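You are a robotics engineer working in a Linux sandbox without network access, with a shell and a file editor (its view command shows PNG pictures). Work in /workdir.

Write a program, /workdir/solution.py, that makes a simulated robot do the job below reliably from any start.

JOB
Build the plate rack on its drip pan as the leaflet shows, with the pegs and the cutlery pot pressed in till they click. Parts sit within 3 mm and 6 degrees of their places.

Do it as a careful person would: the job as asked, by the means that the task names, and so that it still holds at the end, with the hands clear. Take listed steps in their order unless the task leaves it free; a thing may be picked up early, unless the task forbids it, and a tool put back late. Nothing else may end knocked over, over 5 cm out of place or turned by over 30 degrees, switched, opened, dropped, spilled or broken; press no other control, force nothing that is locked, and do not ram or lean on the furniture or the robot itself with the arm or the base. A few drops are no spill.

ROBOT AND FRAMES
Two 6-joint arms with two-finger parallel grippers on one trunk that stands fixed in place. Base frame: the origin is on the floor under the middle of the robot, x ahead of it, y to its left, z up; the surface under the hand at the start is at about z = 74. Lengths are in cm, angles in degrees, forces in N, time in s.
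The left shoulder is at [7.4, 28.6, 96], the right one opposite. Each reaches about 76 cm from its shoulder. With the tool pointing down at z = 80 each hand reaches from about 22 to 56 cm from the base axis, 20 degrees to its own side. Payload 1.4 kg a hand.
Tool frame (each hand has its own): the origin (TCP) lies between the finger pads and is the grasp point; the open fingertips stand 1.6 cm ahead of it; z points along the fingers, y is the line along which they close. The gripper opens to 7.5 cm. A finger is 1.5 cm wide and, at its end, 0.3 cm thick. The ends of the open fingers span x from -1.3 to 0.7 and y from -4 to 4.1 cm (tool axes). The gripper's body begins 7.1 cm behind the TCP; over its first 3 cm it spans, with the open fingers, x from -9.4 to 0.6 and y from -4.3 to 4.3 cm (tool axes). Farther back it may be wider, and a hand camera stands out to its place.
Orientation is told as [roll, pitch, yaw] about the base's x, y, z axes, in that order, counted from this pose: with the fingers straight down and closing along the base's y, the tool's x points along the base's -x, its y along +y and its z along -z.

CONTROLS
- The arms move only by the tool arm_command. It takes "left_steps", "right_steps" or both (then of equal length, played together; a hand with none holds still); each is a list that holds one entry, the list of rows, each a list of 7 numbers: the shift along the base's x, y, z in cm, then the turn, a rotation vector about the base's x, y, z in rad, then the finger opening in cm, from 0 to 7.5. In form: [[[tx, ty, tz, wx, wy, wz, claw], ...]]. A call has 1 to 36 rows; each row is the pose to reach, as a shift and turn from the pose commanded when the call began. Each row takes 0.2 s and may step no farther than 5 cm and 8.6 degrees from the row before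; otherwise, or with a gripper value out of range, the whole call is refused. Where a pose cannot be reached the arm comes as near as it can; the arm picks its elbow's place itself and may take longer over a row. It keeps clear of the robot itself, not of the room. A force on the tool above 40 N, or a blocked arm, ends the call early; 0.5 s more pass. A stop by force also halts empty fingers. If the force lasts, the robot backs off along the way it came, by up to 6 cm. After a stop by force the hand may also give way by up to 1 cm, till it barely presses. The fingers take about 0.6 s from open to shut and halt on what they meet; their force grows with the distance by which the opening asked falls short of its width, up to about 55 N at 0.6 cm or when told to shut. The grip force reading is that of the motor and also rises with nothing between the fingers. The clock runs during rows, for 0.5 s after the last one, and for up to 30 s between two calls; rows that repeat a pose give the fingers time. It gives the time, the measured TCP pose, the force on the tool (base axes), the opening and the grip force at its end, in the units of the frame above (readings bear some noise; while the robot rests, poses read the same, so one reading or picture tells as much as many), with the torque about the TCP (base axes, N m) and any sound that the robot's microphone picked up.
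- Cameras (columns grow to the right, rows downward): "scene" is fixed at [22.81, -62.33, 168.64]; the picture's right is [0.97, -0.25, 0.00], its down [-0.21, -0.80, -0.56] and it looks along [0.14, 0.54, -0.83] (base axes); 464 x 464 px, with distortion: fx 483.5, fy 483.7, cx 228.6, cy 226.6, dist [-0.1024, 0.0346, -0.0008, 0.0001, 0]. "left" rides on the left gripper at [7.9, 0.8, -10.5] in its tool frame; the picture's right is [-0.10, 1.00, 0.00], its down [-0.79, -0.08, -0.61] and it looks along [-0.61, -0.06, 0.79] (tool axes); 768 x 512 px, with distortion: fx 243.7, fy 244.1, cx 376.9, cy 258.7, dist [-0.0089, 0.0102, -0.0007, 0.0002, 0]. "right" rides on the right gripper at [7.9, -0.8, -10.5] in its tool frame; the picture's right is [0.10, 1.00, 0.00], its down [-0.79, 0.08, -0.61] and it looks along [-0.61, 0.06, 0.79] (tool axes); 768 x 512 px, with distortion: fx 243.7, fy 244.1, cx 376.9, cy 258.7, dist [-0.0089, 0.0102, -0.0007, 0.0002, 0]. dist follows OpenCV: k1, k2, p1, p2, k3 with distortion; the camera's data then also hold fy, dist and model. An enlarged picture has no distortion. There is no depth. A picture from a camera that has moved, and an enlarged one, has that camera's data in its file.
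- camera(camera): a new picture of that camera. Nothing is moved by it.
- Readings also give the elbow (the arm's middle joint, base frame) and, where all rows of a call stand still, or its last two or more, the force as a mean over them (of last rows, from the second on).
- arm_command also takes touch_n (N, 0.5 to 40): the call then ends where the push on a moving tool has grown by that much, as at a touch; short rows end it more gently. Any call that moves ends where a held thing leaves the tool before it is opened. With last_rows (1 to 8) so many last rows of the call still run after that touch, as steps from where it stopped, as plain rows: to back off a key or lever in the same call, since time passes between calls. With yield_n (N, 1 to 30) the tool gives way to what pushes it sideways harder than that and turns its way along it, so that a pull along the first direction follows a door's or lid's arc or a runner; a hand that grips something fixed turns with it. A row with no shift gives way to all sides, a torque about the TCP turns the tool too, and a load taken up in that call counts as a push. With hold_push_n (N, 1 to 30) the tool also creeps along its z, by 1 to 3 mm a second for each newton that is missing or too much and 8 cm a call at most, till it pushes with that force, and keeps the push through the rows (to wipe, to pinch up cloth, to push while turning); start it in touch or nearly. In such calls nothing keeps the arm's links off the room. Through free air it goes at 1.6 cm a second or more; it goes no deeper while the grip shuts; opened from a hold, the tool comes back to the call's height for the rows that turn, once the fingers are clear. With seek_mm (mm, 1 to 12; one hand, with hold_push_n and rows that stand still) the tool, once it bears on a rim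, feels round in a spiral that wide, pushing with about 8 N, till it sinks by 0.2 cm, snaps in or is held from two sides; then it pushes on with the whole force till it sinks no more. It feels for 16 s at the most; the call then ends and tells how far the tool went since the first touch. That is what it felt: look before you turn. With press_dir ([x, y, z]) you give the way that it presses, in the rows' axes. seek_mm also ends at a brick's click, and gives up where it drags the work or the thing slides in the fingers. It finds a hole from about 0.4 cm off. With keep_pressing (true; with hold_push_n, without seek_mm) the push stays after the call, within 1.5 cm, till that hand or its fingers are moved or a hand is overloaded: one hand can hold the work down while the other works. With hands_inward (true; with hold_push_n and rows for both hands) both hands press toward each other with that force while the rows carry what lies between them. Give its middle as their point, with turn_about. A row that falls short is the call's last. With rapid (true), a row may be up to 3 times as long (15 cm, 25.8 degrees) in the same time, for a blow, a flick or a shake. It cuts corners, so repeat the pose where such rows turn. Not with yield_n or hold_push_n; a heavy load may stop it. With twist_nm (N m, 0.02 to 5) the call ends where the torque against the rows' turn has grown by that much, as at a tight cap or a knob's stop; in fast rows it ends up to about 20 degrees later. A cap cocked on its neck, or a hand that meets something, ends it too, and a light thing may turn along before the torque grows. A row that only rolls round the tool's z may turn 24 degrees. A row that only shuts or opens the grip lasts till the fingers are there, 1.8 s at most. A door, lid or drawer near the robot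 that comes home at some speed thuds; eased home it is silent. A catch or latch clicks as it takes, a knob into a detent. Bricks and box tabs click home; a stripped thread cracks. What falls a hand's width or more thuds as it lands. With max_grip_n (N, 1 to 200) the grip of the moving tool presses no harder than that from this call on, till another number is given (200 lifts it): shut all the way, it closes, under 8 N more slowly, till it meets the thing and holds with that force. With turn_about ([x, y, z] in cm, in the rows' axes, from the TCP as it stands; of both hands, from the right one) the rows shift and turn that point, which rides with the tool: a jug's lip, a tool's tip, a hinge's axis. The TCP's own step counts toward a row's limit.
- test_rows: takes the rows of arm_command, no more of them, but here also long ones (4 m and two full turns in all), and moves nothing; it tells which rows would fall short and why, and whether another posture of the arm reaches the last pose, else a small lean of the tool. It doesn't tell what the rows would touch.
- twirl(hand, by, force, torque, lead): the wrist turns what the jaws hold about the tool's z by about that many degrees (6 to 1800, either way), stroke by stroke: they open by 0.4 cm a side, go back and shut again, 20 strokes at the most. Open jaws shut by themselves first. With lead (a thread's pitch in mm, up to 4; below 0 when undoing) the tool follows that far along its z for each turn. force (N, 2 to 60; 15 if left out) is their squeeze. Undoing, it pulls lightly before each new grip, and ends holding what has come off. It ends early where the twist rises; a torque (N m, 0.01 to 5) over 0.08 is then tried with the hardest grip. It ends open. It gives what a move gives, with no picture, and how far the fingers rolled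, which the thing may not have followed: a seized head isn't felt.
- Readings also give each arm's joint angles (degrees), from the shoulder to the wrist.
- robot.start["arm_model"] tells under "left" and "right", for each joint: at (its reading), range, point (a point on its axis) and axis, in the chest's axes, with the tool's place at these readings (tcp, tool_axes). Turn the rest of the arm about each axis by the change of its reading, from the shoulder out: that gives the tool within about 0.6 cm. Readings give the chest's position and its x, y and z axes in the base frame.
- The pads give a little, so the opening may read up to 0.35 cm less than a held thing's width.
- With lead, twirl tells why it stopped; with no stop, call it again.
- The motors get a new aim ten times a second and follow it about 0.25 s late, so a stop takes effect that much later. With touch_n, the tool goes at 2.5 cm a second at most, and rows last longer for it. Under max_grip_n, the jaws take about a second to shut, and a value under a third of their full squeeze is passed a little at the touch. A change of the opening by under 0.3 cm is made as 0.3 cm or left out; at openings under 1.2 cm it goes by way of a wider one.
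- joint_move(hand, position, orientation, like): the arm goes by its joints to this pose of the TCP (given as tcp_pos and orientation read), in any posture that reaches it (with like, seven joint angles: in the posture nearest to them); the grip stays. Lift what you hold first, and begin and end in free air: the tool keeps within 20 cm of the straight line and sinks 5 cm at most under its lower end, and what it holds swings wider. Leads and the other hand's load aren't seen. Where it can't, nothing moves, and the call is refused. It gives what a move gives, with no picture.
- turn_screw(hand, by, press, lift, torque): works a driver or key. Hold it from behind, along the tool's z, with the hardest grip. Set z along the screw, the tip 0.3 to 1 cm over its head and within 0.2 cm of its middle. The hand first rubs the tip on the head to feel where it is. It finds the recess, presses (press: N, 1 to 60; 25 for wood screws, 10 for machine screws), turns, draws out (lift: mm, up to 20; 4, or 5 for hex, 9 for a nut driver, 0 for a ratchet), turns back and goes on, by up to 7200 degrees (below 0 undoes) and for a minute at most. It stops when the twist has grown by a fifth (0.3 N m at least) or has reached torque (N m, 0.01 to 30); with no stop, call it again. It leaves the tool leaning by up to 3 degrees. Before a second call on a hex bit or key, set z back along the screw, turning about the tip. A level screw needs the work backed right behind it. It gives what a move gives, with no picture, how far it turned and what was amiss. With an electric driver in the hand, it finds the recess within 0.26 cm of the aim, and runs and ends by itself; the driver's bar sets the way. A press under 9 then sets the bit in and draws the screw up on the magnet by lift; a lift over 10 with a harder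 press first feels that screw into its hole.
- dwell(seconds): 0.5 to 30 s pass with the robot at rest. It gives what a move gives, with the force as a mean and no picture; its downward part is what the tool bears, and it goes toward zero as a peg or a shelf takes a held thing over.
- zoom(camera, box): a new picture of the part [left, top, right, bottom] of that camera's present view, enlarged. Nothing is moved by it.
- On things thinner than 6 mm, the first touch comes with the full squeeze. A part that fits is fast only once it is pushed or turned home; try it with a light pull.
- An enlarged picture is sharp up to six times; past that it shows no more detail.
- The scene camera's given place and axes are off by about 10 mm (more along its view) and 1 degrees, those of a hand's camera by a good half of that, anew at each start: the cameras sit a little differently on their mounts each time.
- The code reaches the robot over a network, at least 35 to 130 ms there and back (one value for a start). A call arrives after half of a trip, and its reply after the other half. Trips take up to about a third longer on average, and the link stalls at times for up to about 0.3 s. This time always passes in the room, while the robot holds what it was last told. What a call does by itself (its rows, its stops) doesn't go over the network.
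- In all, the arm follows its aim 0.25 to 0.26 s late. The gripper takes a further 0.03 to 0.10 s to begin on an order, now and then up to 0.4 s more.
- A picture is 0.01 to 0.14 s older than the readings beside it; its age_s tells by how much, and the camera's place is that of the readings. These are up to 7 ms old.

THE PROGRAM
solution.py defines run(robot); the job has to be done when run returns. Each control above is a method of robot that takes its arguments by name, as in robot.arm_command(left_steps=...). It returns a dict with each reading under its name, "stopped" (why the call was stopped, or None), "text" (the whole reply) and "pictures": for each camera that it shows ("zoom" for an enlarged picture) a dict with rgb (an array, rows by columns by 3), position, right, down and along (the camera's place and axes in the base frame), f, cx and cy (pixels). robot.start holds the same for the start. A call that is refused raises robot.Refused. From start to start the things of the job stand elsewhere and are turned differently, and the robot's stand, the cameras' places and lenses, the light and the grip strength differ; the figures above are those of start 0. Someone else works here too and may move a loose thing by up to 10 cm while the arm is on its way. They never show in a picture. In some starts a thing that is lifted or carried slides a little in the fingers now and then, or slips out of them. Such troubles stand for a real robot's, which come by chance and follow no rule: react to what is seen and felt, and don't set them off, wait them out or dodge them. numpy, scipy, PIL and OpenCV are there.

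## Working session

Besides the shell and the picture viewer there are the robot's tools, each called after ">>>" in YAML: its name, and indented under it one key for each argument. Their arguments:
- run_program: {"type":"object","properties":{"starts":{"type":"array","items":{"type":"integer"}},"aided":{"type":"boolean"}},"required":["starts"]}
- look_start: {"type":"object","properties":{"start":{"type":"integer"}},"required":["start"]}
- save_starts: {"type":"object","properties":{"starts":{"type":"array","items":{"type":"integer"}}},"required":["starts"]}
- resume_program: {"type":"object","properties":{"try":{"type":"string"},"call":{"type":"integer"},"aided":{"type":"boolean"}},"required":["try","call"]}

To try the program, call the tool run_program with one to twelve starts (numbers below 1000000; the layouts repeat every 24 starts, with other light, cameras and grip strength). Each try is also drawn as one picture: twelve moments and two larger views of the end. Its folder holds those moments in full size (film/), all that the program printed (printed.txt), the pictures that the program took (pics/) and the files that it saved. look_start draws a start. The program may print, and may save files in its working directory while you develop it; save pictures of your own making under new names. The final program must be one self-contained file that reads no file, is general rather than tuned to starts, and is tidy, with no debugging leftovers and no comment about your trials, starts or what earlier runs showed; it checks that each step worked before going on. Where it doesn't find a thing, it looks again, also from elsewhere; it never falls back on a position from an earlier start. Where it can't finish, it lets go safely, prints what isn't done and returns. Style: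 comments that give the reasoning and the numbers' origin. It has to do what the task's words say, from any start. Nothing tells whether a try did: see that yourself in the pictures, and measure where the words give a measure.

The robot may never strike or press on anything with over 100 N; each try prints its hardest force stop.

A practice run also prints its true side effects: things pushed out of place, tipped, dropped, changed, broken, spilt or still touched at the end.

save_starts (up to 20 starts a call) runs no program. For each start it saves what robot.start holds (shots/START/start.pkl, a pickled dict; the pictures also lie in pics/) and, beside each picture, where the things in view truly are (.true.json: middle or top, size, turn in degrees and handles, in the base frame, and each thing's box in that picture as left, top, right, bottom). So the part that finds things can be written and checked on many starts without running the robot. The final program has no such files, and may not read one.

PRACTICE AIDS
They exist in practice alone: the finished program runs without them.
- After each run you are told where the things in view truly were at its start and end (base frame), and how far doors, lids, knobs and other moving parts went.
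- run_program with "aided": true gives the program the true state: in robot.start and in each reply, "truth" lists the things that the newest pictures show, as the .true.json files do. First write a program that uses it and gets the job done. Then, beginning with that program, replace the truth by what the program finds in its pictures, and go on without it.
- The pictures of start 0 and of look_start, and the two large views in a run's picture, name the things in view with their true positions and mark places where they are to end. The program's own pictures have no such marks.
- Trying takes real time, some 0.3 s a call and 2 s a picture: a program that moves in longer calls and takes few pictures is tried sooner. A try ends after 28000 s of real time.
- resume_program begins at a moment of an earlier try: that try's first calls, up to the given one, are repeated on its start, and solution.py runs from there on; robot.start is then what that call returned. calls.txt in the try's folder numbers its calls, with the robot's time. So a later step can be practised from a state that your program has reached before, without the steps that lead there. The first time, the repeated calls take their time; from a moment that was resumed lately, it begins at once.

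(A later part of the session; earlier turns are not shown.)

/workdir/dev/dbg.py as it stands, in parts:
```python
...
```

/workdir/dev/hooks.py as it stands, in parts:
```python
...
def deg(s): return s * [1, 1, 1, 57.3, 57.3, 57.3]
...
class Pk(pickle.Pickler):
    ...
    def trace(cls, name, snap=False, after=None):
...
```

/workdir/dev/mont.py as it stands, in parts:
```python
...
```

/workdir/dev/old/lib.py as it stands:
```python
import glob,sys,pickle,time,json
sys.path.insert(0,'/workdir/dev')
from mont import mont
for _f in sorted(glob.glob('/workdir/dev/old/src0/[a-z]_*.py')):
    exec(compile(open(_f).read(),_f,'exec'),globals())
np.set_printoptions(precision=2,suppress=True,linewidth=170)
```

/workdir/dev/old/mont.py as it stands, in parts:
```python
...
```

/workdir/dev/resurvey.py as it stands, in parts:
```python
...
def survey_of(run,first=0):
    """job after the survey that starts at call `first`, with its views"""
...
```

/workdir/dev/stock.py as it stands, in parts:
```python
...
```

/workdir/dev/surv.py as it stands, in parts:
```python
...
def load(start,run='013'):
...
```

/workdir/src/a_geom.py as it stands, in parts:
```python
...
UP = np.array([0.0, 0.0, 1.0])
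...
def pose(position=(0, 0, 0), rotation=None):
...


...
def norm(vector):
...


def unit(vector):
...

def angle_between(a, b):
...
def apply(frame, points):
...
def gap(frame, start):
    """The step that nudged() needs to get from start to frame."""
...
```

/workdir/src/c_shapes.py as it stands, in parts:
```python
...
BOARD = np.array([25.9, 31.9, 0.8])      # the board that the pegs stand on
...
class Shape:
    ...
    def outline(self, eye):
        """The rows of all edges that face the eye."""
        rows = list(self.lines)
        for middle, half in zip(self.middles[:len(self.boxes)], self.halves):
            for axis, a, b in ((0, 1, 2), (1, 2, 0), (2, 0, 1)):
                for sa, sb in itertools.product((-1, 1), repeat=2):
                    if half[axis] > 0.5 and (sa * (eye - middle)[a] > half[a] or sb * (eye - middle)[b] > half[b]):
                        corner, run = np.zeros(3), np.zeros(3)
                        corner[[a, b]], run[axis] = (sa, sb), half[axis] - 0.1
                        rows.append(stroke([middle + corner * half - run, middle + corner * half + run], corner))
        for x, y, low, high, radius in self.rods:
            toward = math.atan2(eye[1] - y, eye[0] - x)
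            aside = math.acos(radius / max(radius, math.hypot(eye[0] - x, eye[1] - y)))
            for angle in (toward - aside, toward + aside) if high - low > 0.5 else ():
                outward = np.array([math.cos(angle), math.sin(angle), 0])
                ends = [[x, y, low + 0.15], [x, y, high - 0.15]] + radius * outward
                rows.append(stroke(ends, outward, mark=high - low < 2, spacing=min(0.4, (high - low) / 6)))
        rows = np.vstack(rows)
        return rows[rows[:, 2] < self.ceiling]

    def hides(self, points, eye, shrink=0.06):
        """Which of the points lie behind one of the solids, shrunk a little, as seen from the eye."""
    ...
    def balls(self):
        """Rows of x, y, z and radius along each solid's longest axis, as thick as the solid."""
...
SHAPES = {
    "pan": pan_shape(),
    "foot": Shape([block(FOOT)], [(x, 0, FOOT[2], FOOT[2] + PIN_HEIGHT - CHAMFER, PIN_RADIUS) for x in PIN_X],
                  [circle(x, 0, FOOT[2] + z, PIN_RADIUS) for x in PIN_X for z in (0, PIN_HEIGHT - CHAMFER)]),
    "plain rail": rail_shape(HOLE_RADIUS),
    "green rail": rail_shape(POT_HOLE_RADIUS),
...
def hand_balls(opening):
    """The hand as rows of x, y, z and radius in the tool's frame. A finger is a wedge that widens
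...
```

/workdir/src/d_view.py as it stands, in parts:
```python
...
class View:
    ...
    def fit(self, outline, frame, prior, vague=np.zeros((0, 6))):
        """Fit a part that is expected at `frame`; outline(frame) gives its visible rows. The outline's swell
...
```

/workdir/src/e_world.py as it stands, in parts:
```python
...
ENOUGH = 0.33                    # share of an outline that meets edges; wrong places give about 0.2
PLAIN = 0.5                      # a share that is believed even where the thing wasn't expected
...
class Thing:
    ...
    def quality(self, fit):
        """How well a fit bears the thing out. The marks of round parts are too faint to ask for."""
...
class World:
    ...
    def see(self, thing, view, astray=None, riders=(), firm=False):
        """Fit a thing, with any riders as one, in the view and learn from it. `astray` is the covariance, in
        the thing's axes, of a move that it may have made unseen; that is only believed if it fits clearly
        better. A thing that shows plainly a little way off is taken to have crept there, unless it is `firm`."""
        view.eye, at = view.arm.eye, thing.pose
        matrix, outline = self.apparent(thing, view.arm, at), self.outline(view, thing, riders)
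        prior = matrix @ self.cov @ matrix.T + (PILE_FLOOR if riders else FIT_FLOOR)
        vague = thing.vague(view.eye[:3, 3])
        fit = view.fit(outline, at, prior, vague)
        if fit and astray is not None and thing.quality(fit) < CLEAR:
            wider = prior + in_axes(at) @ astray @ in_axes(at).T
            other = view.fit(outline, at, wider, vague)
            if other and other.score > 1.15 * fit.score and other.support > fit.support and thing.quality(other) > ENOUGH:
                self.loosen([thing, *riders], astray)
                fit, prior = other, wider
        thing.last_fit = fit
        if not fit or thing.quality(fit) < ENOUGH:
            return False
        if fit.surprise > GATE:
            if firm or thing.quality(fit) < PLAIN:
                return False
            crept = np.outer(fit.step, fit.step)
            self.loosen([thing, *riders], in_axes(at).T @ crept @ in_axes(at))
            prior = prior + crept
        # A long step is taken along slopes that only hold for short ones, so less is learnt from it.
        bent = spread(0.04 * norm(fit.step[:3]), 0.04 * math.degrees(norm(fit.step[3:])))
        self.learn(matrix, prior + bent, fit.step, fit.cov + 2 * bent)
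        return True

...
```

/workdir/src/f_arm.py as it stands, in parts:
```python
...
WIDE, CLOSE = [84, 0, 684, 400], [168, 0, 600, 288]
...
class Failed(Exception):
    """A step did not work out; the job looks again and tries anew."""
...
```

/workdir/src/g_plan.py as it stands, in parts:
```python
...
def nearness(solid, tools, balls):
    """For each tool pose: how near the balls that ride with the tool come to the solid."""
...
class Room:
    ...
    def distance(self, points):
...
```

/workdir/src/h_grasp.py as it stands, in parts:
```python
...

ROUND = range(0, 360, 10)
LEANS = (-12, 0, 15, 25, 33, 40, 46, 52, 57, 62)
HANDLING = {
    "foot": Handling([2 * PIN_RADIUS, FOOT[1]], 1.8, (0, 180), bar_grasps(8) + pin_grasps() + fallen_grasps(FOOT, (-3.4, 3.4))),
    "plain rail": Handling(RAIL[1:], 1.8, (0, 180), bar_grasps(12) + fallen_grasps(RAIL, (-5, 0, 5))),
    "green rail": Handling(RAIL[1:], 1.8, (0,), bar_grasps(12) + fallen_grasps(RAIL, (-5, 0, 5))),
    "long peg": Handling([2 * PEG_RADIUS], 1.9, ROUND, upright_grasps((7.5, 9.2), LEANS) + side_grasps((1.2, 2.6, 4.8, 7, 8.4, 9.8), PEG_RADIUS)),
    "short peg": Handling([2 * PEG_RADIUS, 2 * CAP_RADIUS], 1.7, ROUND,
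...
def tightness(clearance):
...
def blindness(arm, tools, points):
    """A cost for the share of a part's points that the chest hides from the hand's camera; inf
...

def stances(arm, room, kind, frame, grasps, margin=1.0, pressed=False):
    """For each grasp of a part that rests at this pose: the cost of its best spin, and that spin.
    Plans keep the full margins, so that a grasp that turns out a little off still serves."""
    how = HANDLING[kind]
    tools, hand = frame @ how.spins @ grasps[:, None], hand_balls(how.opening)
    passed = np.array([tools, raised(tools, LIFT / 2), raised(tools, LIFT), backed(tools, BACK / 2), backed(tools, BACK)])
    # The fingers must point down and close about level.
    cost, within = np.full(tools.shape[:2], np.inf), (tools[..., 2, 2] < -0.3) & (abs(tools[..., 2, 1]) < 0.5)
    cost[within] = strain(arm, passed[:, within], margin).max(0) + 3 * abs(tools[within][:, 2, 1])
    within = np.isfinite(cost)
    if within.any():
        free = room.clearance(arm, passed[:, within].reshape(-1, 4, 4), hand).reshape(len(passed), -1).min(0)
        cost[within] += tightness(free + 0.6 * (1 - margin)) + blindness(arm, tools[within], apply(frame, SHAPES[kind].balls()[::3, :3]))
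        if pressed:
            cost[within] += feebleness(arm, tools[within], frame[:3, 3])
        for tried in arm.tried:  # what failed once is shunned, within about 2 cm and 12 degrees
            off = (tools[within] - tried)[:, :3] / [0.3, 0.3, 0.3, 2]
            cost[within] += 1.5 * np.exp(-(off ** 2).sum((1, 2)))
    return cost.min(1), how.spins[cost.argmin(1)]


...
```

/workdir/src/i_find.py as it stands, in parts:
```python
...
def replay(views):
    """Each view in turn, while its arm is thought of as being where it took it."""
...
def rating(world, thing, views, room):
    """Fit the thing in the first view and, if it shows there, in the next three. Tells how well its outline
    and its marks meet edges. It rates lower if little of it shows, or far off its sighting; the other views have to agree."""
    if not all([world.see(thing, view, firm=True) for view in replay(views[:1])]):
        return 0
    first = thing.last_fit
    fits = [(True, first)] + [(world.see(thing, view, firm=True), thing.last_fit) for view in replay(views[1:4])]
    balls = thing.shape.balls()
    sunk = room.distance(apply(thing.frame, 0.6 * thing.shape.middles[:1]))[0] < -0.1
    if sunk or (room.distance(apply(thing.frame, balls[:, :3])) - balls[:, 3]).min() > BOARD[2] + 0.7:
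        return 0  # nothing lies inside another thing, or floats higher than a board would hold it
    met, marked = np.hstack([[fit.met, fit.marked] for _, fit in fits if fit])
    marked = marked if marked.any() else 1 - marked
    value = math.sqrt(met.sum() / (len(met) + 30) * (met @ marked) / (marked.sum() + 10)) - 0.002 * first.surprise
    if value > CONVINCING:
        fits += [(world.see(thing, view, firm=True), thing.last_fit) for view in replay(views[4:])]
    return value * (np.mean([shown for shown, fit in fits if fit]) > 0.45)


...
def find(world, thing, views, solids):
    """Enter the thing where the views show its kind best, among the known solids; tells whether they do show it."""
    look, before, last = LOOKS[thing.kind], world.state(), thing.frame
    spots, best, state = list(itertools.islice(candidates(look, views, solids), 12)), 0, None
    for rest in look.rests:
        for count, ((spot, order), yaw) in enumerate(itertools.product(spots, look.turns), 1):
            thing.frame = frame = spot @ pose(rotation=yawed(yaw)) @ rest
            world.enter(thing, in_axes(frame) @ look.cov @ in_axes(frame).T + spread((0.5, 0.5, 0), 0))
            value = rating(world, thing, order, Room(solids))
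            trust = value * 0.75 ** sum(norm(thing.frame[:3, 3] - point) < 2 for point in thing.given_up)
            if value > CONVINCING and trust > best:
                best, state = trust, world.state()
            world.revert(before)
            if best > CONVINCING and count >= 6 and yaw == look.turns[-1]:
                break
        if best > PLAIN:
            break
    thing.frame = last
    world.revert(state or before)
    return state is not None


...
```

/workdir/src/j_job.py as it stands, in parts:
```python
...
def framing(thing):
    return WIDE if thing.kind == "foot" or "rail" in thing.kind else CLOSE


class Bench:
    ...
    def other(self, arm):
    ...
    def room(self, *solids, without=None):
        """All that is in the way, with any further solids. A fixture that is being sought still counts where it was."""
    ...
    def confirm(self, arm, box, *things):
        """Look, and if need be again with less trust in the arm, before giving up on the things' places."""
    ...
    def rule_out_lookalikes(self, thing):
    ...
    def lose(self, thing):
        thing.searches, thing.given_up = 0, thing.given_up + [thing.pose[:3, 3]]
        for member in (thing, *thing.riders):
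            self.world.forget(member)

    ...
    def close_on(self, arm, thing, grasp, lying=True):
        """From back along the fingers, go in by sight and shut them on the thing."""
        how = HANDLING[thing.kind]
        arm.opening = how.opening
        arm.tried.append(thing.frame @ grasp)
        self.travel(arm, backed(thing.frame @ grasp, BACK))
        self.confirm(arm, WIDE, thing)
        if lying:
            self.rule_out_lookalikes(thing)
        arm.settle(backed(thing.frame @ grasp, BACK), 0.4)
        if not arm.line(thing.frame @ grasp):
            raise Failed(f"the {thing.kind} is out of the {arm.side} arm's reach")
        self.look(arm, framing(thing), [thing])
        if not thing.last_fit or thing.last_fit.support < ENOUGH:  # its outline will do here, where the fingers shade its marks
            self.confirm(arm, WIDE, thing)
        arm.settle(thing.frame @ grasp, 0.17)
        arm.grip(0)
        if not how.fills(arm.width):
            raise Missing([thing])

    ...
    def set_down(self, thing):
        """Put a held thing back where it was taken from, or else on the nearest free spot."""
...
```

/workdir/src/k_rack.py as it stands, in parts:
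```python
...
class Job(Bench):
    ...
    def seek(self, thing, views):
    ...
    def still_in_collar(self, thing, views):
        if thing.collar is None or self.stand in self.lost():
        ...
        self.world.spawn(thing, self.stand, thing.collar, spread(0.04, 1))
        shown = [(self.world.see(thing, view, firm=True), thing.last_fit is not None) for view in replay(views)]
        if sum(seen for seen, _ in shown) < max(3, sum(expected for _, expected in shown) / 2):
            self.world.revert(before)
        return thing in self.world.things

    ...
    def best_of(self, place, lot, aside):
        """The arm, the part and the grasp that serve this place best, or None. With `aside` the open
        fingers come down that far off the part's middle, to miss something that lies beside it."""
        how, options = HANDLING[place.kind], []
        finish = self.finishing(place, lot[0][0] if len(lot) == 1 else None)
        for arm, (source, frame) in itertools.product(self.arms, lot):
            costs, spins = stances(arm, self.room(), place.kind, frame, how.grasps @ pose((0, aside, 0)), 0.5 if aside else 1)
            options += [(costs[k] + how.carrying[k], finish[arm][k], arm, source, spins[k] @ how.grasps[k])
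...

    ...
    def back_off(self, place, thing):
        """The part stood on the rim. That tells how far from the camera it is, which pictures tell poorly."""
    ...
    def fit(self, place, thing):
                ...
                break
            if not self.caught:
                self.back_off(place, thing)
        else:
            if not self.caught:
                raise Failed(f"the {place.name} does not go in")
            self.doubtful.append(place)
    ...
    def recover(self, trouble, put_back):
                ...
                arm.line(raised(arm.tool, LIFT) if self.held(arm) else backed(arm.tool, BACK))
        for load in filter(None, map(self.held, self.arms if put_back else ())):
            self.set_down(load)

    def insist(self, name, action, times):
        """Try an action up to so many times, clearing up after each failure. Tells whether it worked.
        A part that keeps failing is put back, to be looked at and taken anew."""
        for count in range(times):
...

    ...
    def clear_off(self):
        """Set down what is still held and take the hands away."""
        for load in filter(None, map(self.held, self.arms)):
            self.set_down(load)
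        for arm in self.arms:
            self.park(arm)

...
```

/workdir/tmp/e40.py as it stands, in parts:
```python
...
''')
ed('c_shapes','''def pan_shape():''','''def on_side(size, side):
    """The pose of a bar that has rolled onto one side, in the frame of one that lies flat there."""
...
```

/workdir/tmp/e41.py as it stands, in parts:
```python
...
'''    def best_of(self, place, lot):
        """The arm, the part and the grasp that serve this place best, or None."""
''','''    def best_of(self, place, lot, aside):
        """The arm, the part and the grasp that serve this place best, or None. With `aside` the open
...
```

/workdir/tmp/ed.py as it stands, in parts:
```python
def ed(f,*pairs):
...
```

```bash
cd /workdir; export OMP_NUM_THREADS=1 OPENBLAS_NUM_THREADS=1; dev/lg 024_start73 48 66 | cut -c1-170; python tmp/tr.py 024_start73 56 58 60 62 64 66; echo; dev/lg 024_start83 40 70 | cut -c1-170;  dev/lg 024_start83 109 150 | cut -c1-170
```

```text
  [49] look l pa+62/75:0.11 gr+73/78:0.11 pl+82/85:0.02 pl+79/79:0.02 fo+68/58:0.02 fo*+66/63:0.10
   pick -> None inhand [ 0.04 -0.   -0.06 -0.29  0.45  0.13] w 2.33 
   fetch -> foot  
[49] t89 fit left foot foot
  [51] look l pa+59/67:0.09 st+74/63:0.08 pl+78/69:0.03 pl+74/75:0.01 fo+61/63:0.02 fo*+70/69:0.01
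  [53] look l pa+62/69:0.08 st+74/62:0.07 pl+75/74:0.04 pl+76/76:0.02 fo+73/65:0.04 fo*+72/70:0.01
   line_up -> None [[-0.01, 0.04, 1.17], [-0.01, -0.04, 1.16]] tilt 0.1 F [-0.6  0.4  0.4] 
  [54] steer* [-0.01  0.    1.11] -> [-0.11  0.01  0.18] F [ 1.2 -0.8  7. ] play -0.01
  [55] steer* [-0.11  0.01  0.51] -> [-0.13  0.05  0.45] F [ 0.   0.2 16.2] play 0.06
  [56] look l pa+59/70:0.15 st+73/62:0.07 pl+76/77:0.02 pl+73/82:0.04 fo+72/62:0.03 fo*+67/63:0.03
   lower -> True [[-0.05, 0.05, 0.32], [-0.05, -0.03, 0.2]] tilt 0.4 F [ 0.   0.2 16.2] 
  [57] steer* [0. 0. 0.] -> [ 0.   -0.02  0.05] F [ 2.5 -0.6  6. ] play -0.04
  [60] look l pa+59/71:0.04 st+74/62:0.05 pl+80/75:0.02 pl+76/77:0.01 fo+57/46:0.26 fo+59/61:0.02
[60] t102 overlook right foot
  [63] look r pa+58/62:0.18 st+46/53:0.07 pl+80/74:0.17 pl+83/78:0.03 fo+70/70:0.10 fo+74/59:0.03
   overlook -> ..  
[63] t111 overlook left foot
  [66] look l pa+47/52:0.07 st+69/60:0.01 fo+67/62:0.14 fo+71/71:0.03 po+64/55:0.03
   overlook -> ..  
[66] t120 recover the left foot is not seated
56 pan est [36.73 12.31 74.05] -90.0 true [36.7 11.6 74. ] -90.0
    foot est [-12.01  -0.05   0.66] 89.7 true [-12.    -0.1    0.65] -90.0 tilt 2

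  [41] look r 
   survey -> ..  
  find pan True [48.  10.7 74. ]z[ 0. -0.  1.] yaw 91 cpu 6
  find stand True [ 44.6 -20.3  74. ]z[0. 0. 1.] yaw -90 cpu 12
  find green rail True [44.  54.5 74.9]z[ 0.01 -0.02  1.  ] yaw 0 cpu 7
  find plain rail True [55.6 47.3 74.8]z[ 0.01 -0.    1.  ] yaw 12 cpu 8
  find plain rail True [48.3 38.6 74.8]z[0.01 0.01 1.  ] yaw 3 cpu 9
  find foot True [57.8 63.9 73.6]z[-0.01 -0.05  1.  ] yaw 175 cpu 10
  find foot True [40.3 32.7 74.7]z[0. 0. 1.] yaw 0 cpu 10
  find pot True [ 37.8 -28.5  77.7]z[-0.92  0.39 -0.  ] yaw -9 cpu 3
  find stand True [ 44.6 -20.6  74. ]z[0. 0. 1.] yaw -90 cpu 13
  find pan True [47.9 10.4 74. ]z[-0. -0.  1.] yaw 91 cpu 9
  find green rail True [44.  54.2 74.9]z[ 0.01 -0.02  1.  ] yaw 0 cpu 13
  find plain rail True [55.6 47.  74.8]z[ 0.01 -0.01  1.  ] yaw 12 cpu 9
  find plain rail True [48.3 38.3 74.8]z[0.01 0.01 1.  ] yaw 3 cpu 11
  find foot True [57.8 63.6 73.6]z[-0.01 -0.05  1.  ] yaw 175 cpu 10
  find foot True [40.3 32.4 74.7]z[0. 0. 1.] yaw 0 cpu 10
  find pot True [ 37.7 -28.8  77.7]z[-0.92  0.39 -0.  ] yaw -18 cpu 3
[41] t51 secure_pot
[41] t51 fetch left foot
[41] t51 choose left foot
   choose -> (left foot [0.  0.  2.2]z[ 0.17  0.   -0.98])  
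[41] t51 pick left foot [0.  0.  2.2]z[ 0.17  0.   -0.98]
  [44] look l pa+63/74:0.12 st+75/75:0.07 gr+79/82:0.06 pl+74/76:0.03 pl+69/80:0.01 fo+71/60:0.07 fo+43/34:1.55
  [45] steer [-1.47 -0.64  0.06] -> [ 0.02 -0.03 -0.01] F [0.1 0.4 0.9] play -0.14
  [47] look l pa+59/69:0.32 gr+81/81:0.24 pl+75/78:0.01 pl+72/81:0.05 fo+71/58:0.04 fo+38/42:1.59
  [48] steer [-0.59 -1.28  1.38] -> [-0.76  0.1   0.6 ] F [-3.4 -5.1 33.8] play 0.00
  [49] STOP/SOUND stopped in row 4 (left hand): the force on the tool passed its limit at 42 N (the readings are from after the stop); the commanded pose is now the measu
[49] t93 recover the left arm stopped: stopped in row 4 (left hand): the force on the tool passed its limit at 42 N (the readings are from after the stop); the commanded 
[50] t95 fetch left foot
[50] t95 choose left foot
   choose -> (left foot [0.  0.  2.1]z[-0.64  0.   -0.77])  
[50] t95 pick left foot [0.  0.  2.1]z[-0.64  0.   -0.77]
  [52] look l gr+80/84:0.27 pl+72/78:0.05 pl+72/71:0.06 fo+57/60:0.15
  [53] steer [-0.44  0.15 -0.55] -> [-0.23 -0.04 -0.41] F [ 4.   3.4 -1. ] play 0.14
  [54] steer [-0.23 -0.04 -0.41] -> [ 0.08  0.02 -0.1 ] F [-0.8 -1.5 -0.7] play 0.14
  [56] look l gr+84/80:0.16 pl-65/29:0.05 fo+59/61:0.14
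  [57] steer [0.16 0.13 0.27] -> [ 0.01 -0.03  0.05] F [ 2.3  2.1 -0.8] play 0.14
  [60] look l gr+81/77:0.09 pl+75/76:0.04 pl+66/66:0.03 fo*+59/58:0.44
   pick -> None inhand [ 0.21  0.01 -0.37  0.09 -0.23  0.13] w 2.32 
   fetch -> foot  
[60] t107 fit left foot foot
  [62] FORCED DROP row 4
[62] t107 recover the left arm stopped: forced drop in row 4
[62] t107 lose foot
[64] t114 survey
  [66] look l pa+55/65:0.17 st+61/53:0.08 pl+64/64:0.07 fo+55/59:0.07 po+69/74:0.01
  [68] look l pa+53/63:0.05 st+62/51:0.02 pl+68/80:0.06 fo+66/62:0.01 po+62/61:0.03
  [70] look l pa+65/74:0.12 st+64/53:0.03 po+69/77:0.01
  [109] steer [0.23 0.09 0.04] -> [-0.02 -0.11 -0.23] F [ 2.7  1.4 -0.2] play -0.01
  [112] look l gr+77/81:0.14 pl+73/82:0.02 pl+72/81:0.03 fo*+67/63:0.20
   pick -> None inhand [ 0.1   0.01 -0.43  0.23 -0.   -0.41] w 2.32 
   fetch -> foot  
[112] t187 fit left foot foot
  [114] look l pa+57/63:0.12 st+73/57:0.09 gr+78/78:0.25 pl+78/79:0.06 pl+74/84:0.07 fo+54/65:0.03 fo*+67/62:0.01
  [116] look l pa+41/43:0.06 st+68/65:0.06 pl+66/56:0.10 pl+55/59:0.03 fo+62/58:0.05 fo*+65/64:0.01
  [117] steer [-0.01  0.01  0.36] -> [-0.05  0.01  0.05] F [-0.1 -1.1  0.2] play -0.11
  [118] look l pa+40/41:0.04 st+69/62:0.03 pl+67/51:0.03 pl+61/68:0.02 fo+62/58:0.04 fo*+63/63:0.01
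   line_up -> None [[-0.03, 0.02, 1.03], [-0.03, 0.08, 1.09]] tilt 0.5 F [-0.1 -1.1  0.2] 
  [119] steer* [-0.04  0.02  1.  ] -> [-0.06  0.05  0.35] F [-6.3  1.  16.4] play -0.14
  [120] look l pa-33/34:0.14 st+66/60:0.16 pl+66/47:0.17 pl+68/64:0.03 fo+64/63:0.10 fo*+65/66:0.01
  [121] look l pa-32/33:0.07 st+66/59:0.06 pl+67/44:0.15 pl+69/66:0.04 fo+66/63:0.15 fo*+64/64:0.01
[121] t197 recover the pan did not show where expected
[121] t197 lose pan
[122] t199 set_down foot
  [124] look l gr+78/79:0.18 pl+73/80:0.03 pl+74/82:0.02 fo*+69/65:0.03
  [125] steer* [-0.07  0.1   1.26] -> [-0.   -0.09  0.03] F [ 0.2 -0.8 -0.2] play 0.14
  [126] steer* [-0.   -0.09  0.36] -> [-0.   -0.08  0.11] F [1.  0.1 1.4] play -0.06
  [127] steer* [-0.   -0.08  0.44] -> [-0.08 -0.15  0.04] F [-1.6 -0.7  0.1] play -0.09
  [128] steer* [-0.08 -0.15  0.37] -> [-0.06 -0.14  0.1 ] F [-1.  -0.6  1. ] play -0.10
  [129] steer* [-0.06 -0.14  0.43] -> [-0.05 -0.14  0.02] F [-4.3 -2.5  0.2] play -0.07
  [130] steer* [-0.05 -0.14  0.35] -> [-0.06 -0.15  0.02] F [-3.6 -3.7 -0.6] play -0.10
  [131] steer* [-0.06 -0.15  0.35] -> [ 0.06 -0.1   0.18] F [-1.1 -0.3  1. ] play -0.12
  [132] steer* [ 0.06 -0.1   0.51] -> [ 0.06 -0.1   0.4 ] F [1.6 0.5 7. ] play -0.07
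  [133] steer* [0. 0. 0.] -> [0.02 0.   0.09] F [ 0.4 -0.9  3.5] play 0.08
[135] t218 survey
  [137] look l st+67/49:0.04 pl+72/81:0.10 fo+58/56:0.06 po+68/80:0.03
  [139] look l st+57/48:0.13 pl+80/76:0.06 pl+74/81:0.04 fo+55/65:0.01 po+66/64:0.02
  [141] look l st+63/51:0.13 po+68/77:0.02
  [143] look l st+69/57:0.16 gr+79/80:0.10 pl+76/76:0.02 pl+72/78:0.05 fo+58/56:0.01 fo+74/67:0.25
  [145] look l st+61/48:0.08 gr+77/78:0.06 pl+63/72:0.01 pl+68/85:0.08 fo+43/40:0.02 fo+64/62:0.04
  [147] look l st+87/87:0.23 gr+69/71:0.15 pl+72/73:0.03 pl+73/74:0.03 fo+38/42:0.02
  [149] look l gr+62/81:0.17 pl+52/77:0.03 pl+69/68:0.03 fo+44/41:0.08 fo+66/52:0.10Traceback (most recent call last):
  File "/workdir/tmp/tr.py", line 4, in <module>
    D=shot(sys.argv[1],int(n));job=loads(D['post']);tr=truth_things(D['truth']);P=[T for k,T,_ in tr if k=='pan']
  File "/workdir/dev/lib.py", line 13, in shot
    D=pickle.load(open(f'{rundir(r)}/look/{n:04d}.pkl','rb'));D['pic']['rgb']=cv2.imdecode(D['pic']['rgb'],1);return D
                  ~~~~^^^^^^^^^^^^^^^^^^^^^^^^^^^^^^^^^^^^^^
FileNotFoundError: [Errno 2] No such file or directory: '/workdir/runs/024_start73/look/0058.pkl'
```

```bash
cd /workdir; python dev/mont.py 2 1 024_start83:44,47,118,120
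```

```text
(no output)
```

View /workdir/tmp/a.png

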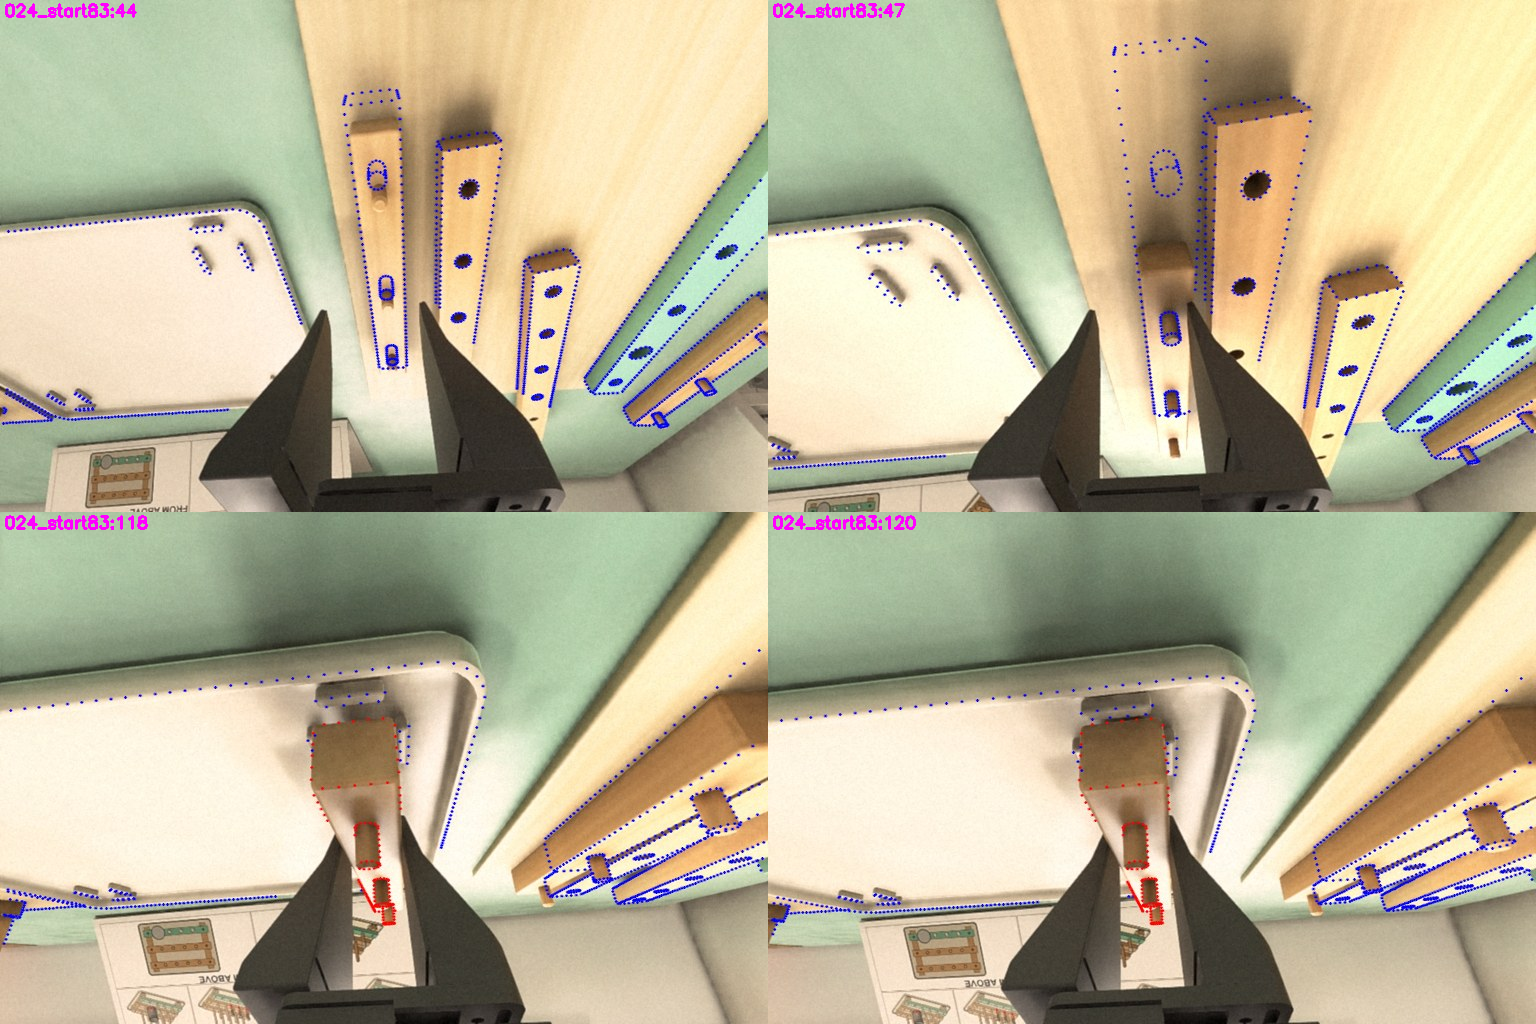

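```bash
cd /workdir; cat dev/lib.py dev/dbg.py; ls runs | tr '\n' ' '; du -sh runs; df -h . | tail -1
```

```text
import glob,sys,pickle,time,json,io,os
sys.path.insert(0,'/workdir/dev')
from mont import mont
for _f in sorted(glob.glob('/workdir/src/[a-z]_*.py')):
    exec(compile(open(_f).read(),_f,'exec'),globals())
np.set_printoptions(precision=2,suppress=True,linewidth=190)
def loads(b, robot=None):
    class U(pickle.Unpickler):
        def persistent_load(s, p): return {'tap': lambda: robot, 'view': lambda: None, 'class': lambda: globals()[p[1]], 'shape': lambda: SHAPES[p[1]]}[p[0]]()
    return U(io.BytesIO(b)).load()
def rundir(r): return sorted(glob.glob(f'/workdir/runs/*{r}'))[-1]
def shot(r,n):
    D=pickle.load(open(f'{rundir(r)}/look/{n:04d}.pkl','rb'));D['pic']['rgb']=cv2.imdecode(D['pic']['rgb'],1);return D
Shape.ceiling=np.inf;Arm.tried=();Thing.collar=None;Thing.searches=0;Thing.given_up=[]
from lib import *
def draw(world,view,things=None):
    im=view.rgb.copy()
    for t in things or world.things:
        rows=world.outline(view,t)(t.pose)
        for p in view.project(apply(t.pose,rows[:,:3])): cv2.circle(im,tuple(int(x) for x in np.round(p*4)),3,(255,0,0) if t.holder else (0,0,255),-1,cv2.LINE_AA,2)
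    return im
def truth_things(truth):
    out=[];pegs=[]
    for t in truth:
        n=t['name'];c=np.array(t['centre']);k={'drip pan':'pan','rack foot':'foot'}.get(n,n)
        if 'peg' in k: pegs.append((k,c,t['yaw']));continue
        h={'pan':.7,'foot':1.85}.get(k,.9)
        out.append((k,pose(c-[0,0,h],yawed(t['yaw']+(90 if k=='foot' else 0))),t['tilt']))
    L=np.array([c for k,c,_ in pegs if k=='long peg'])
    if len(L)==8:
        u=np.linalg.svd(L[:,:2]-L[:,:2].mean(0))[2][0];u=u*-np.sign(u[1]);R=yawed(yaw_of(u))
        out.append(('stand',pose(np.r_[L[:,:2].mean(0),74]-R@[0,9.375,0],R),0))
    return out
def deg(s): return s*[1,1,1,57.3,57.3,57.3]
002_start1 003_start0 004_start0 005_start1 005_start5 006_start0 006_start1 006_start2 006_start4 006_start8 006_start9 007_start8 008_start8 009_start4 010_start1 011_start1 012_start1 013_start0 013_start1 013_start10 013_start11 013_start2 013_start3 013_start4 013_start5 013_start6 013_start7 013_start8 013_start9 014_start1 014_start2 014_start4 015_start1 015_start2 015_start4 016_start0 016_start3 016_start5 016_start7 016_start8 016_start9 017_start9 018_start9 019_start9 020_start5 021_start24 021_start26 021_start28 021_start29 021_start30 021_start34 022_start24 022_start26 022_start28 022_start29 022_start30 022_start34 023_start25 023_start27 023_start28 023_start29 023_start30 023_start31 023_start32 023_start33 023_start34 023_start35 023_start48 023_start50 024_start72 024_start73 024_start74 024_start75 024_start76 024_start77 024_start78 024_start79 024_start80 024_start81 024_start82 024_start83 21G	runs
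/dev/vda        252G   23G   60G  28% /
```

```bash
cd /workdir; cat > tmp/longsteps.py <<'E'
import glob,re
for f in sorted(glob.glob('runs/02[1-9]_*/log.txt')):
    for l in open(f):
        if '] look' in l:
            for k,h,s,a,b,d in re.findall(r'(\w\w)(\*?)([+-])(\d+)/(\d+):([\d.]+)',l):
                q=int(a) if k in('lo','sh','po') else min(int(a),int(b))
                if s=='+' and float(d)>0.9 and (q<55): print(f[5:16],l.split()[0],k+h,a,b,d)
E
python tmp/longsteps.py
```

```text
021_start30 [127] RK 47 48 1.43
021_start34 [491] RK 56 35 0.95
021_start34 [491] sh* 37 38 2.13
021_start34 [499] sh* 34 44 2.95
021_start34 [526] sh 52 52 4.50
022_start28 [390] lo* 49 23 1.72
022_start28 [473] lo* 37 36 1.27
023_start27 [73] RK 54 54 1.42
023_start27 [75] RK 45 33 1.03
023_start28 [64] fo 43 46 1.31
023_start35 [74] fo* 49 56 1.28
023_start35 [105] pa 44 54 1.00
023_start35 [154] st 54 59 1.17
023_start35 [261] pa 44 56 1.45
024_start78 [140] RK 54 58 1.67
024_start79 [161] pl* 55 40 1.58
024_start79 [288] pl* 56 51 1.38
024_start79 [321] pl* 53 40 1.35
024_start79 [423] RK 48 50 1.14
024_start83 [44] fo 43 34 1.55
024_start83 [47] fo 38 42 1.59
```

```bash
cd /workdir; cat dev/refind.py; cat tmp/ed.py; for r in runs/024*; do echo $r $(ls $r/snap | grep survey | cut -c1-4 | tr '\n' ' '); done; grep -h "recover" runs/02[34]*/log.txt | sed 's/.*recover //' | sed 's/row [0-9]*/row/' | cut -c1-90 | sort | uniq -c | sort -rn
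```

```text
from stock import *
def show_candidates(line):
    old=lib.rating
    def rating(world,thing,vs,room):
        del line[:];f0=thing.frame.copy();r=old(world,thing,vs,room)
        if r>float(os.environ.get('MIN',.25)): print('    cand %.2f'%r,f0[:3,3],'%.0f'%yaw_of(f0[:,0]),'->',thing.frame[:3,3],'%.0f'%yaw_of(thing.frame[:,0]),'z',thing.frame[:3,2],' '.join(line[:9]))
        del line[:];return r
    lib.rating=rating
if __name__=='__main__':
    first=int(sys.argv[2]);job,views,truth=survey_of(sys.argv[1],first);line=trace();kinds=sys.argv[3:]
    if first==0:
        for t in job.kit[:2]: job.seek(t,views)
        review(job.world,views)
    show_candidates(line)
    for t in job.lost():
        if kinds and t.kind not in kinds: continue
        t0=time.time();job.seek(t,views);print(t.kind,t in job.world.things,t.frame[:3,3] if t.frame is not None else None,'cpu %.0f'%(time.time()-t0))
    for t in truth: print('truth',t['name'],t['centre'],t['yaw'],t['tilt']) if 'peg' not in t['name'] or t['tilt']>8 else 0
    ims=[draw(job.world,v) for v in replay(views)];mont(ims[:int(os.environ.get('N',20))],'/workdir/tmp/a.png',4,.5,[v.n for v in views])
def ed(f,*pairs):
    p='/workdir/'+(f if '.' in f else 'src/'+f+'.py');s=open(p).read()
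    for a,b in zip(pairs[::2],pairs[1::2]):
        assert s.count(a)==1,(f,s.count(a),a)
        s=s.replace(a,b)
    open(p,'w').write(s)
def cut(f,a,b,new):
    """replace from marker a up to (not including) marker b (None = end)"""
    p='/workdir/'+(f if '.' in f else 'src/'+f+'.py');s=open(p).read();assert s.count(a)==1,(f,s.count(a),a)
    i=s.index(a);j=s.index(b,i) if b else len(s)
    open(p,'w').write(s[:i]+new+s[j:])
runs/024_start72 0000 0052 0110 0227 0441 0484 0525 0566 0607 0647
runs/024_start73 0000 0123 0616
runs/024_start74 0000 0149 0660
runs/024_start75 0000 0077 0146 0245 0320
runs/024_start76 0000 0045 0140 0399 0435 0702 0735
runs/024_start77 0000 0117
runs/024_start78 0000 0171 0502 0547
runs/024_start79 0000 0284 0329 0376 0379 0494 0751 0863 0911 0945 0978 1021 1054 1087
runs/024_start80 0000 0207 0288
runs/024_start81 0000 0046 0164 0236 0272 0309 0627
runs/024_start82 0000 0440 0825
runs/024_start83 0000 0064 0135 0213 0262 0368 0843
     16 the left arm stopped: forced drop in row
     11 the long peg did not show where expected
     10 no hand can bring a long peg to its place
      9 the right arm stopped: forced drop in row
      8 the foot did not show where expected
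      6 the left arm stopped: stopped in row (left hand): the held thing left the tool; the comman
      6 the green rail did not show where expected
      6 no hand can bring a pot to its place
      6 no hand can bring a foot to its place
      5 the right arm stopped: stopped in row (right hand): the held thing left the tool; the comm
      5 the left arm stopped: stopped in row (left hand): the force on the tool passed its limit a
      3 the pan did not show where expected
      3 the long peg lies otherwise than it seemed
      2 the foot lies otherwise than it seemed
      2 no hand can bring a green rail to its place
      1 the plain rail lies otherwise than it seemed
      1 the plain rail did not show where expected
      1 the plain rail and the pan did not show where expected
      1 the left foot is not seated
      1 the left foot does not go in
      1 the left arm fell short
      1 the back rail does not go in
      1   File "solution.py", line 2378, in recover2
      1     self.recover(self.trouble, put_back=count % 3 == 0)
```

```bash
cd /workdir/tmp; cp -r ../src src_024; cat > e46.py <<'E'
from ed import *
ed('c_shapes','''        rows = np.vstack(rows)
        return rows[rows[:, 2] < self.ceiling]
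''','''        rows = np.vstack(rows)
        grazed = (rows[:, 9] > 0) & (unit(eye - rows[:, :3])[:, 2] < 0.2)  # a hole is not dark from so low
        return rows[(rows[:, 2] < self.ceiling) & ~grazed]
''')
ed('e_world','''            if other and other.score > 1.15 * fit.score and other.support > fit.support and thing.quality(other) > ENOUGH:
''','''            if (other and other.score > 1.15 * fit.score and other.support > fit.support
                    and thing.quality(other) > (PLAIN if norm(other.step[:3]) > 1 else ENOUGH)):
''')
ed('h_grasp','''def stances(arm, room, kind, frame, grasps, margin=1.0, pressed=False):
    """For each grasp of a part that rests at this pose: the cost of its best spin, and that spin.
    Plans keep the full margins, so that a grasp that turns out a little off still serves."""
    how = HANDLING[kind]
    tools, hand = frame @ how.spins @ grasps[:, None], hand_balls(how.opening)
''','''def stances(arm, room, kind, frame, grasps, margin=1.0, pressed=False, aside=0):
    """For each grasp of a part that rests at this pose: the cost of its best spin, and that spin.
    Plans keep the full margins, so that a grasp that turns out a little off still serves. With
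    `aside` the open fingers come down that far off the part's middle, to miss something beside it."""
    how, centred = HANDLING[kind], frame @ HANDLING[kind].spins @ grasps[:, None]
    tools, hand = centred @ pose((0, aside, 0)), hand_balls(how.opening)
''','''        cost[within] += tightness(free + 0.6 * (1 - margin)) + blindness(arm, tools[within], apply(frame, SHAPES[kind].balls()[::3, :3]))
''','''        shut = nearness(room, centred[within], hand_balls(max(how.widths) + 0.5))  # nothing else may get between the fingers
        cost[within] += tightness(np.where(shut > 0.05, free, np.minimum(free, shut)) + 0.6 * (1 - margin))
        cost[within] += blindness(arm, tools[within], apply(frame, SHAPES[kind].balls()[::3, :3]))
''','''ROUND = range(0, 360, 10)
''','''BARS, ROUND = ("foot", "plain rail", "green rail"), range(0, 360, 10)
''')
ed('i_find','''(room.distance(apply(thing.frame, balls[:, :3])) - balls[:, 3]).min() > BOARD[2] + 0.7:''',
'''(room.distance(apply(thing.frame, balls[:, :3]) - (BOARD[2] + 0.7) * UP) > balls[:, 3]).all():''',
'''            trust = value * 0.75 ** sum(norm(thing.frame[:3, 3] - point) < 2 for point in thing.given_up)
''','''            trust = value * 0.85 ** sum(norm(thing.frame[:3, 3] - point) < 11 for point in thing.given_up)  # or a lookalike of it
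''')
ed('j_job','''    return WIDE if thing.kind == "foot" or "rail" in thing.kind else CLOSE''','''    return WIDE if thing.kind in BARS else CLOSE''',
'''        thing.searches, thing.given_up = 0, thing.given_up + [thing.pose[:3, 3]]
''','''        thing.searches = 0
        if thing.kind in HANDLING and not thing.holder:
            thing.given_up = thing.given_up + [thing.frame[:3, 3]]
''','''        if not thing.last_fit or thing.last_fit.support < ENOUGH:  # its outline will do here, where the fingers shade its marks
''','''        if thing.last_fit and min(thing.last_fit.support, 2 * thing.last_fit.marks) < ENOUGH:  # here the fingers shade its marks
''')
ed('k_rack','''        """The arm, the part and the grasp that serve this place best, or None. With `aside` the open
        fingers come down that far off the part's middle, to miss something that lies beside it."""
''','''        """The arm, the part and the grasp that serve this place best, or None."""
''','''frame, how.grasps @ pose((0, aside, 0)), 0.5 if aside else 1)''','''frame, how.grasps, 0.5 if aside else 1, aside=aside)''',
'''        shown = [(self.world.see(thing, view, firm=True), thing.last_fit is not None) for view in replay(views)]
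        if sum(seen for seen, _ in shown) < max(3, sum(expected for _, expected in shown) / 2):
''','''        fits = [(self.world.see(thing, view, firm=True), thing.last_fit) for view in replay(views)]
        support = [fit.support * seen for seen, fit in fits if fit]
        if len(support) < 3 or np.median(support) < PLAIN:
''','''            if not self.caught:
                self.back_off(place, thing)
''','''            if not self.caught:
                self.back_off(place, thing)
            if thing.kind in BARS and angle_between((held @ thing.frame)[:3, 0], (1, 0, 0)) > 8:
                raise Failed(f"the {thing.kind} has turned in the fingers")
''','''        self.confirm(arm, WIDE, thing)
        for looker in''','''        self.confirm(arm, WIDE, thing)
        self.rule_out_lookalikes(thing)
        for looker in''',
'''        for load in filter(None, map(self.held, self.arms if put_back else ())):
            self.set_down(load)
''','''        for load in filter(None, map(self.held, self.arms)):
            if put_back or load.kind in BARS:
                self.set_down(load)
''','''        A part that keeps failing is put back, to be looked at and taken anew."""''','''        A part that keeps failing is put back, to be looked at and taken anew. A bar is put back
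        at once: its ends hardly show while it is held, so it may have slid by a hole unnoticed."""''')
E
python e46.py; cd ../dev; export OMP_NUM_THREADS=1 OPENBLAS_NUM_THREADS=1; cat stock.py; cat > repan.py <<'E'
from refind import *
for a in sys.argv[1:]:
    r,n=a.split(':');job,views,truth=survey_of(r,int(n));line=trace()
    for t in (job.pan,job.stand):
        if t not in job.world.things: print(a,t.kind,'already lost');continue
        f=t.frame.copy();job.lose(t);old=lib.rating;vals=[]
        def rating(world,thing,vs,room):
            v=old(world,thing,vs,room);vals.append((round(v,2),round(norm(thing.frame[:3,3]-f[:3,3]),1)));return v
        lib.rating=rating;job.seek(t,views);lib.rating=old
        print(a,t.kind,len(t.riders),t in job.world.things,deg(gap(t.frame,f)),sorted(vals)[::-1][:6],flush=True)
E
python repan.py 024_start73:616 024_start74:660 024_start76:702 024_start81:627 & python repan.py 024_start82:825 024_start83:843 024_start79:751 024_start72:441; wait
```

```text
from resurvey import *
import lib
def errs(job,truth):
    tr=truth_things(truth);out=[]
    for t in job.kit:
        if t not in job.world.things: out.append(t.kind[:2]+':LOST');continue
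        c=[T for k,T,_ in tr if k==t.kind]
        if not c: out.append(t.kind[:2]+':ok');continue
        T=min(c,key=lambda T:norm(T[:3,3]-t.frame[:3,3]));d=t.frame[:3,3]-T[:3,3]
        out.append(f'{t.kind[:2]}:{norm(d[:2]):.1f}/{d[2]:.1f}/{wrap(yaw_of(t.frame[:,0])-yaw_of(T[:,0]),360 if t.kind in("stand","green rail") else 180):.0f}')
    return ' '.join(out)
if __name__=='__main__':
  for run in sys.argv[1:]:
    job,views,_=survey_of(run,0);truth={}
    for n in sorted(glob.glob(rundir(run)+'/look/*.pkl'))[:20]:
        for t in pickle.load(open(n,'rb'))['truth'] or []: truth[t['name'],round(t['centre'][0]),round(t['centre'][1])]=t
    truth=list(truth.values());job.survey=lambda:views;old=lib.agreement;t0=time.time()
    def ag(w,v):
        e=errs(job,truth);a=old(w,v);print(run,'%6.0f'%a,e,'cpu %.0f'%(time.time()-t0),flush=True);return a
    lib.agreement=ag;job.take_stock();lib.agreement=old
024_start73:616 pan 5 False [0. 0. 0. 0. 0. 0.] [(np.float64(0.37), np.float64(0.1)), (np.float64(0.36), np.float64(0.4)), (np.float64(0.36), np.float64(0.1)), (0, np.float64(75.8)), (0, np.float64(29.5)), (0, np.float64(29.3))]
024_start82:825 pan 5 True [-0.12 -0.03 -0.01 -0.03  0.   -0.1 ] [(np.float64(0.43), np.float64(0.1)), (np.float64(0.43), np.float64(0.1)), (np.float64(0.3), np.float64(2.2)), (0, np.float64(77.1)), (0, np.float64(31.9)), (np.float64(0.0), np.float64(10.7))]
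024_start73:616 stand 0 True [-0.06 -0.01  0.04  0.05  0.04 -0.03] [(np.float64(0.65), np.float64(0.1)), (np.float64(0.65), np.float64(0.1)), (np.float64(0.39), np.float64(5.9)), (0, np.float64(28.9)), (0, np.float64(4.7)), (0, np.float64(4.4))]
024_start82:825 stand 0 True [ 0.1  -0.03  0.03  0.05 -0.01  0.04] [(np.float64(0.69), np.float64(0.1)), (np.float64(0.68), np.float64(0.1)), (np.float64(0.43), np.float64(6.1)), (0, np.float64(111.0)), (0, np.float64(108.1)), (0, np.float64(4.5))]
024_start74:660 pan 5 True [-0.09 -0.05 -0.02 -0.03  0.02 -0.02] [(np.float64(0.46), np.float64(0.1)), (np.float64(0.42), np.float64(0.1)), (np.float64(0.36), np.float64(30.6)), (np.float64(0.32), np.float64(2.2)), (0, np.float64(33.8)), (0, np.float64(31.3))]
024_start83:843 pan 5 False [0. 0. 0. 0. 0. 0.] [(np.float64(0.4), np.float64(0.3)), (np.float64(0.39), np.float64(0.2)), (np.float64(0.33), np.float64(0.3)), (0, np.float64(32.9)), (0, np.float64(32.9)), (0, np.float64(32.7))]
024_start74:660 stand 0 True [ 0.13  0.02  0.03  0.05 -0.02  0.04] [(np.float64(0.73), np.float64(0.1)), (np.float64(0.73), np.float64(0.1)), (np.float64(0.44), np.float64(6.1)), (0, np.float64(65.1)), (0, np.float64(65.1)), (0, np.float64(4.2))]
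024_start83:843 stand 0 True [ 0.06 -0.03  0.04  0.05 -0.03 -0.02] [(np.float64(0.69), np.float64(0.1)), (np.float64(0.69), np.float64(0.1)), (np.float64(0.49), np.float64(5.9)), (np.float64(0.49), np.float64(5.9)), (0, np.float64(4.5)), (0, np.float64(4.5))]
024_start76:702 pan 5 True [-0.08  0.01 -0.02 -0.02 -0.    0.03] [(np.float64(0.48), np.float64(0.1)), (np.float64(0.41), np.float64(2.3)), (np.float64(0.4), np.float64(34.1)), (0, np.float64(31.1)), (0, np.float64(30.5)), (0, np.float64(4.0))]
024_start79:751 pan 5 True [-0.21 31.59 -0.08  0.07 -0.04  7.41] [(np.float64(0.44), np.float64(0.1)), (np.float64(0.42), np.float64(0.2)), (np.float64(0.42), np.float64(0.1)), (np.float64(0.41), np.float64(31.6)), (np.float64(0.39), np.float64(31.8)), (np.float64(0.38), np.float64(3.5))]
024_start76:702 stand 0 True [-0.04  0.02  0.03  0.04 -0.   -0.06] [(np.float64(0.63), np.float64(0.1)), (np.float64(0.63), np.float64(0.1)), (0, np.float64(64.7)), (0, np.float64(64.5)), (0, np.float64(64.5)), (0, np.float64(4.7))]
024_start81:627 pan 5 True [-0.15  0.03 -0.01 -0.04  0.01 -0.02] [(np.float64(0.49), np.float64(0.2)), (np.float64(0.48), np.float64(0.2)), (np.float64(0.44), np.float64(0.3)), (np.float64(0.0), np.float64(40.7)), (0, np.float64(29.2)), (0, np.float64(29.2))]
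024_start79:751 stand 0 True [-0.   -0.    0.01  0.02 -0.04  0.12] [(np.float64(0.58), np.float64(0.0)), (np.float64(0.57), np.float64(0.0)), (np.float64(0.36), np.float64(12.5)), (0, np.float64(6.7)), (0, np.float64(5.7)), (0, np.float64(4.4))]
024_start72:441 pan 5 False [0. 0. 0. 0. 0. 0.] [(np.float64(0.4), np.float64(0.1)), (np.float64(0.38), np.float64(0.1)), (np.float64(0.36), np.float64(0.3)), (0, np.float64(37.9)), (0, np.float64(34.3)), (0, np.float64(12.1))]
024_start81:627 stand 0 True [-0.03 -0.02  0.03  0.05 -0.01 -0.07] [(np.float64(0.63), np.float64(0.1)), (np.float64(0.62), np.float64(0.0)), (np.float64(0.41), np.float64(6.0)), (np.float64(0.41), np.float64(6.0)), (np.float64(0.32), np.float64(6.1)), (0, np.float64(5.8))]
024_start72:441 stand 0 True [-0.   -0.03  0.03  0.04 -0.01 -0.05] [(np.float64(0.6), np.float64(0.1)), (np.float64(0.6), np.float64(0.0)), (0, np.float64(38.3)), (0, np.float64(37.7)), (0, np.float64(29.7)), (0, np.float64(29.4))]
```

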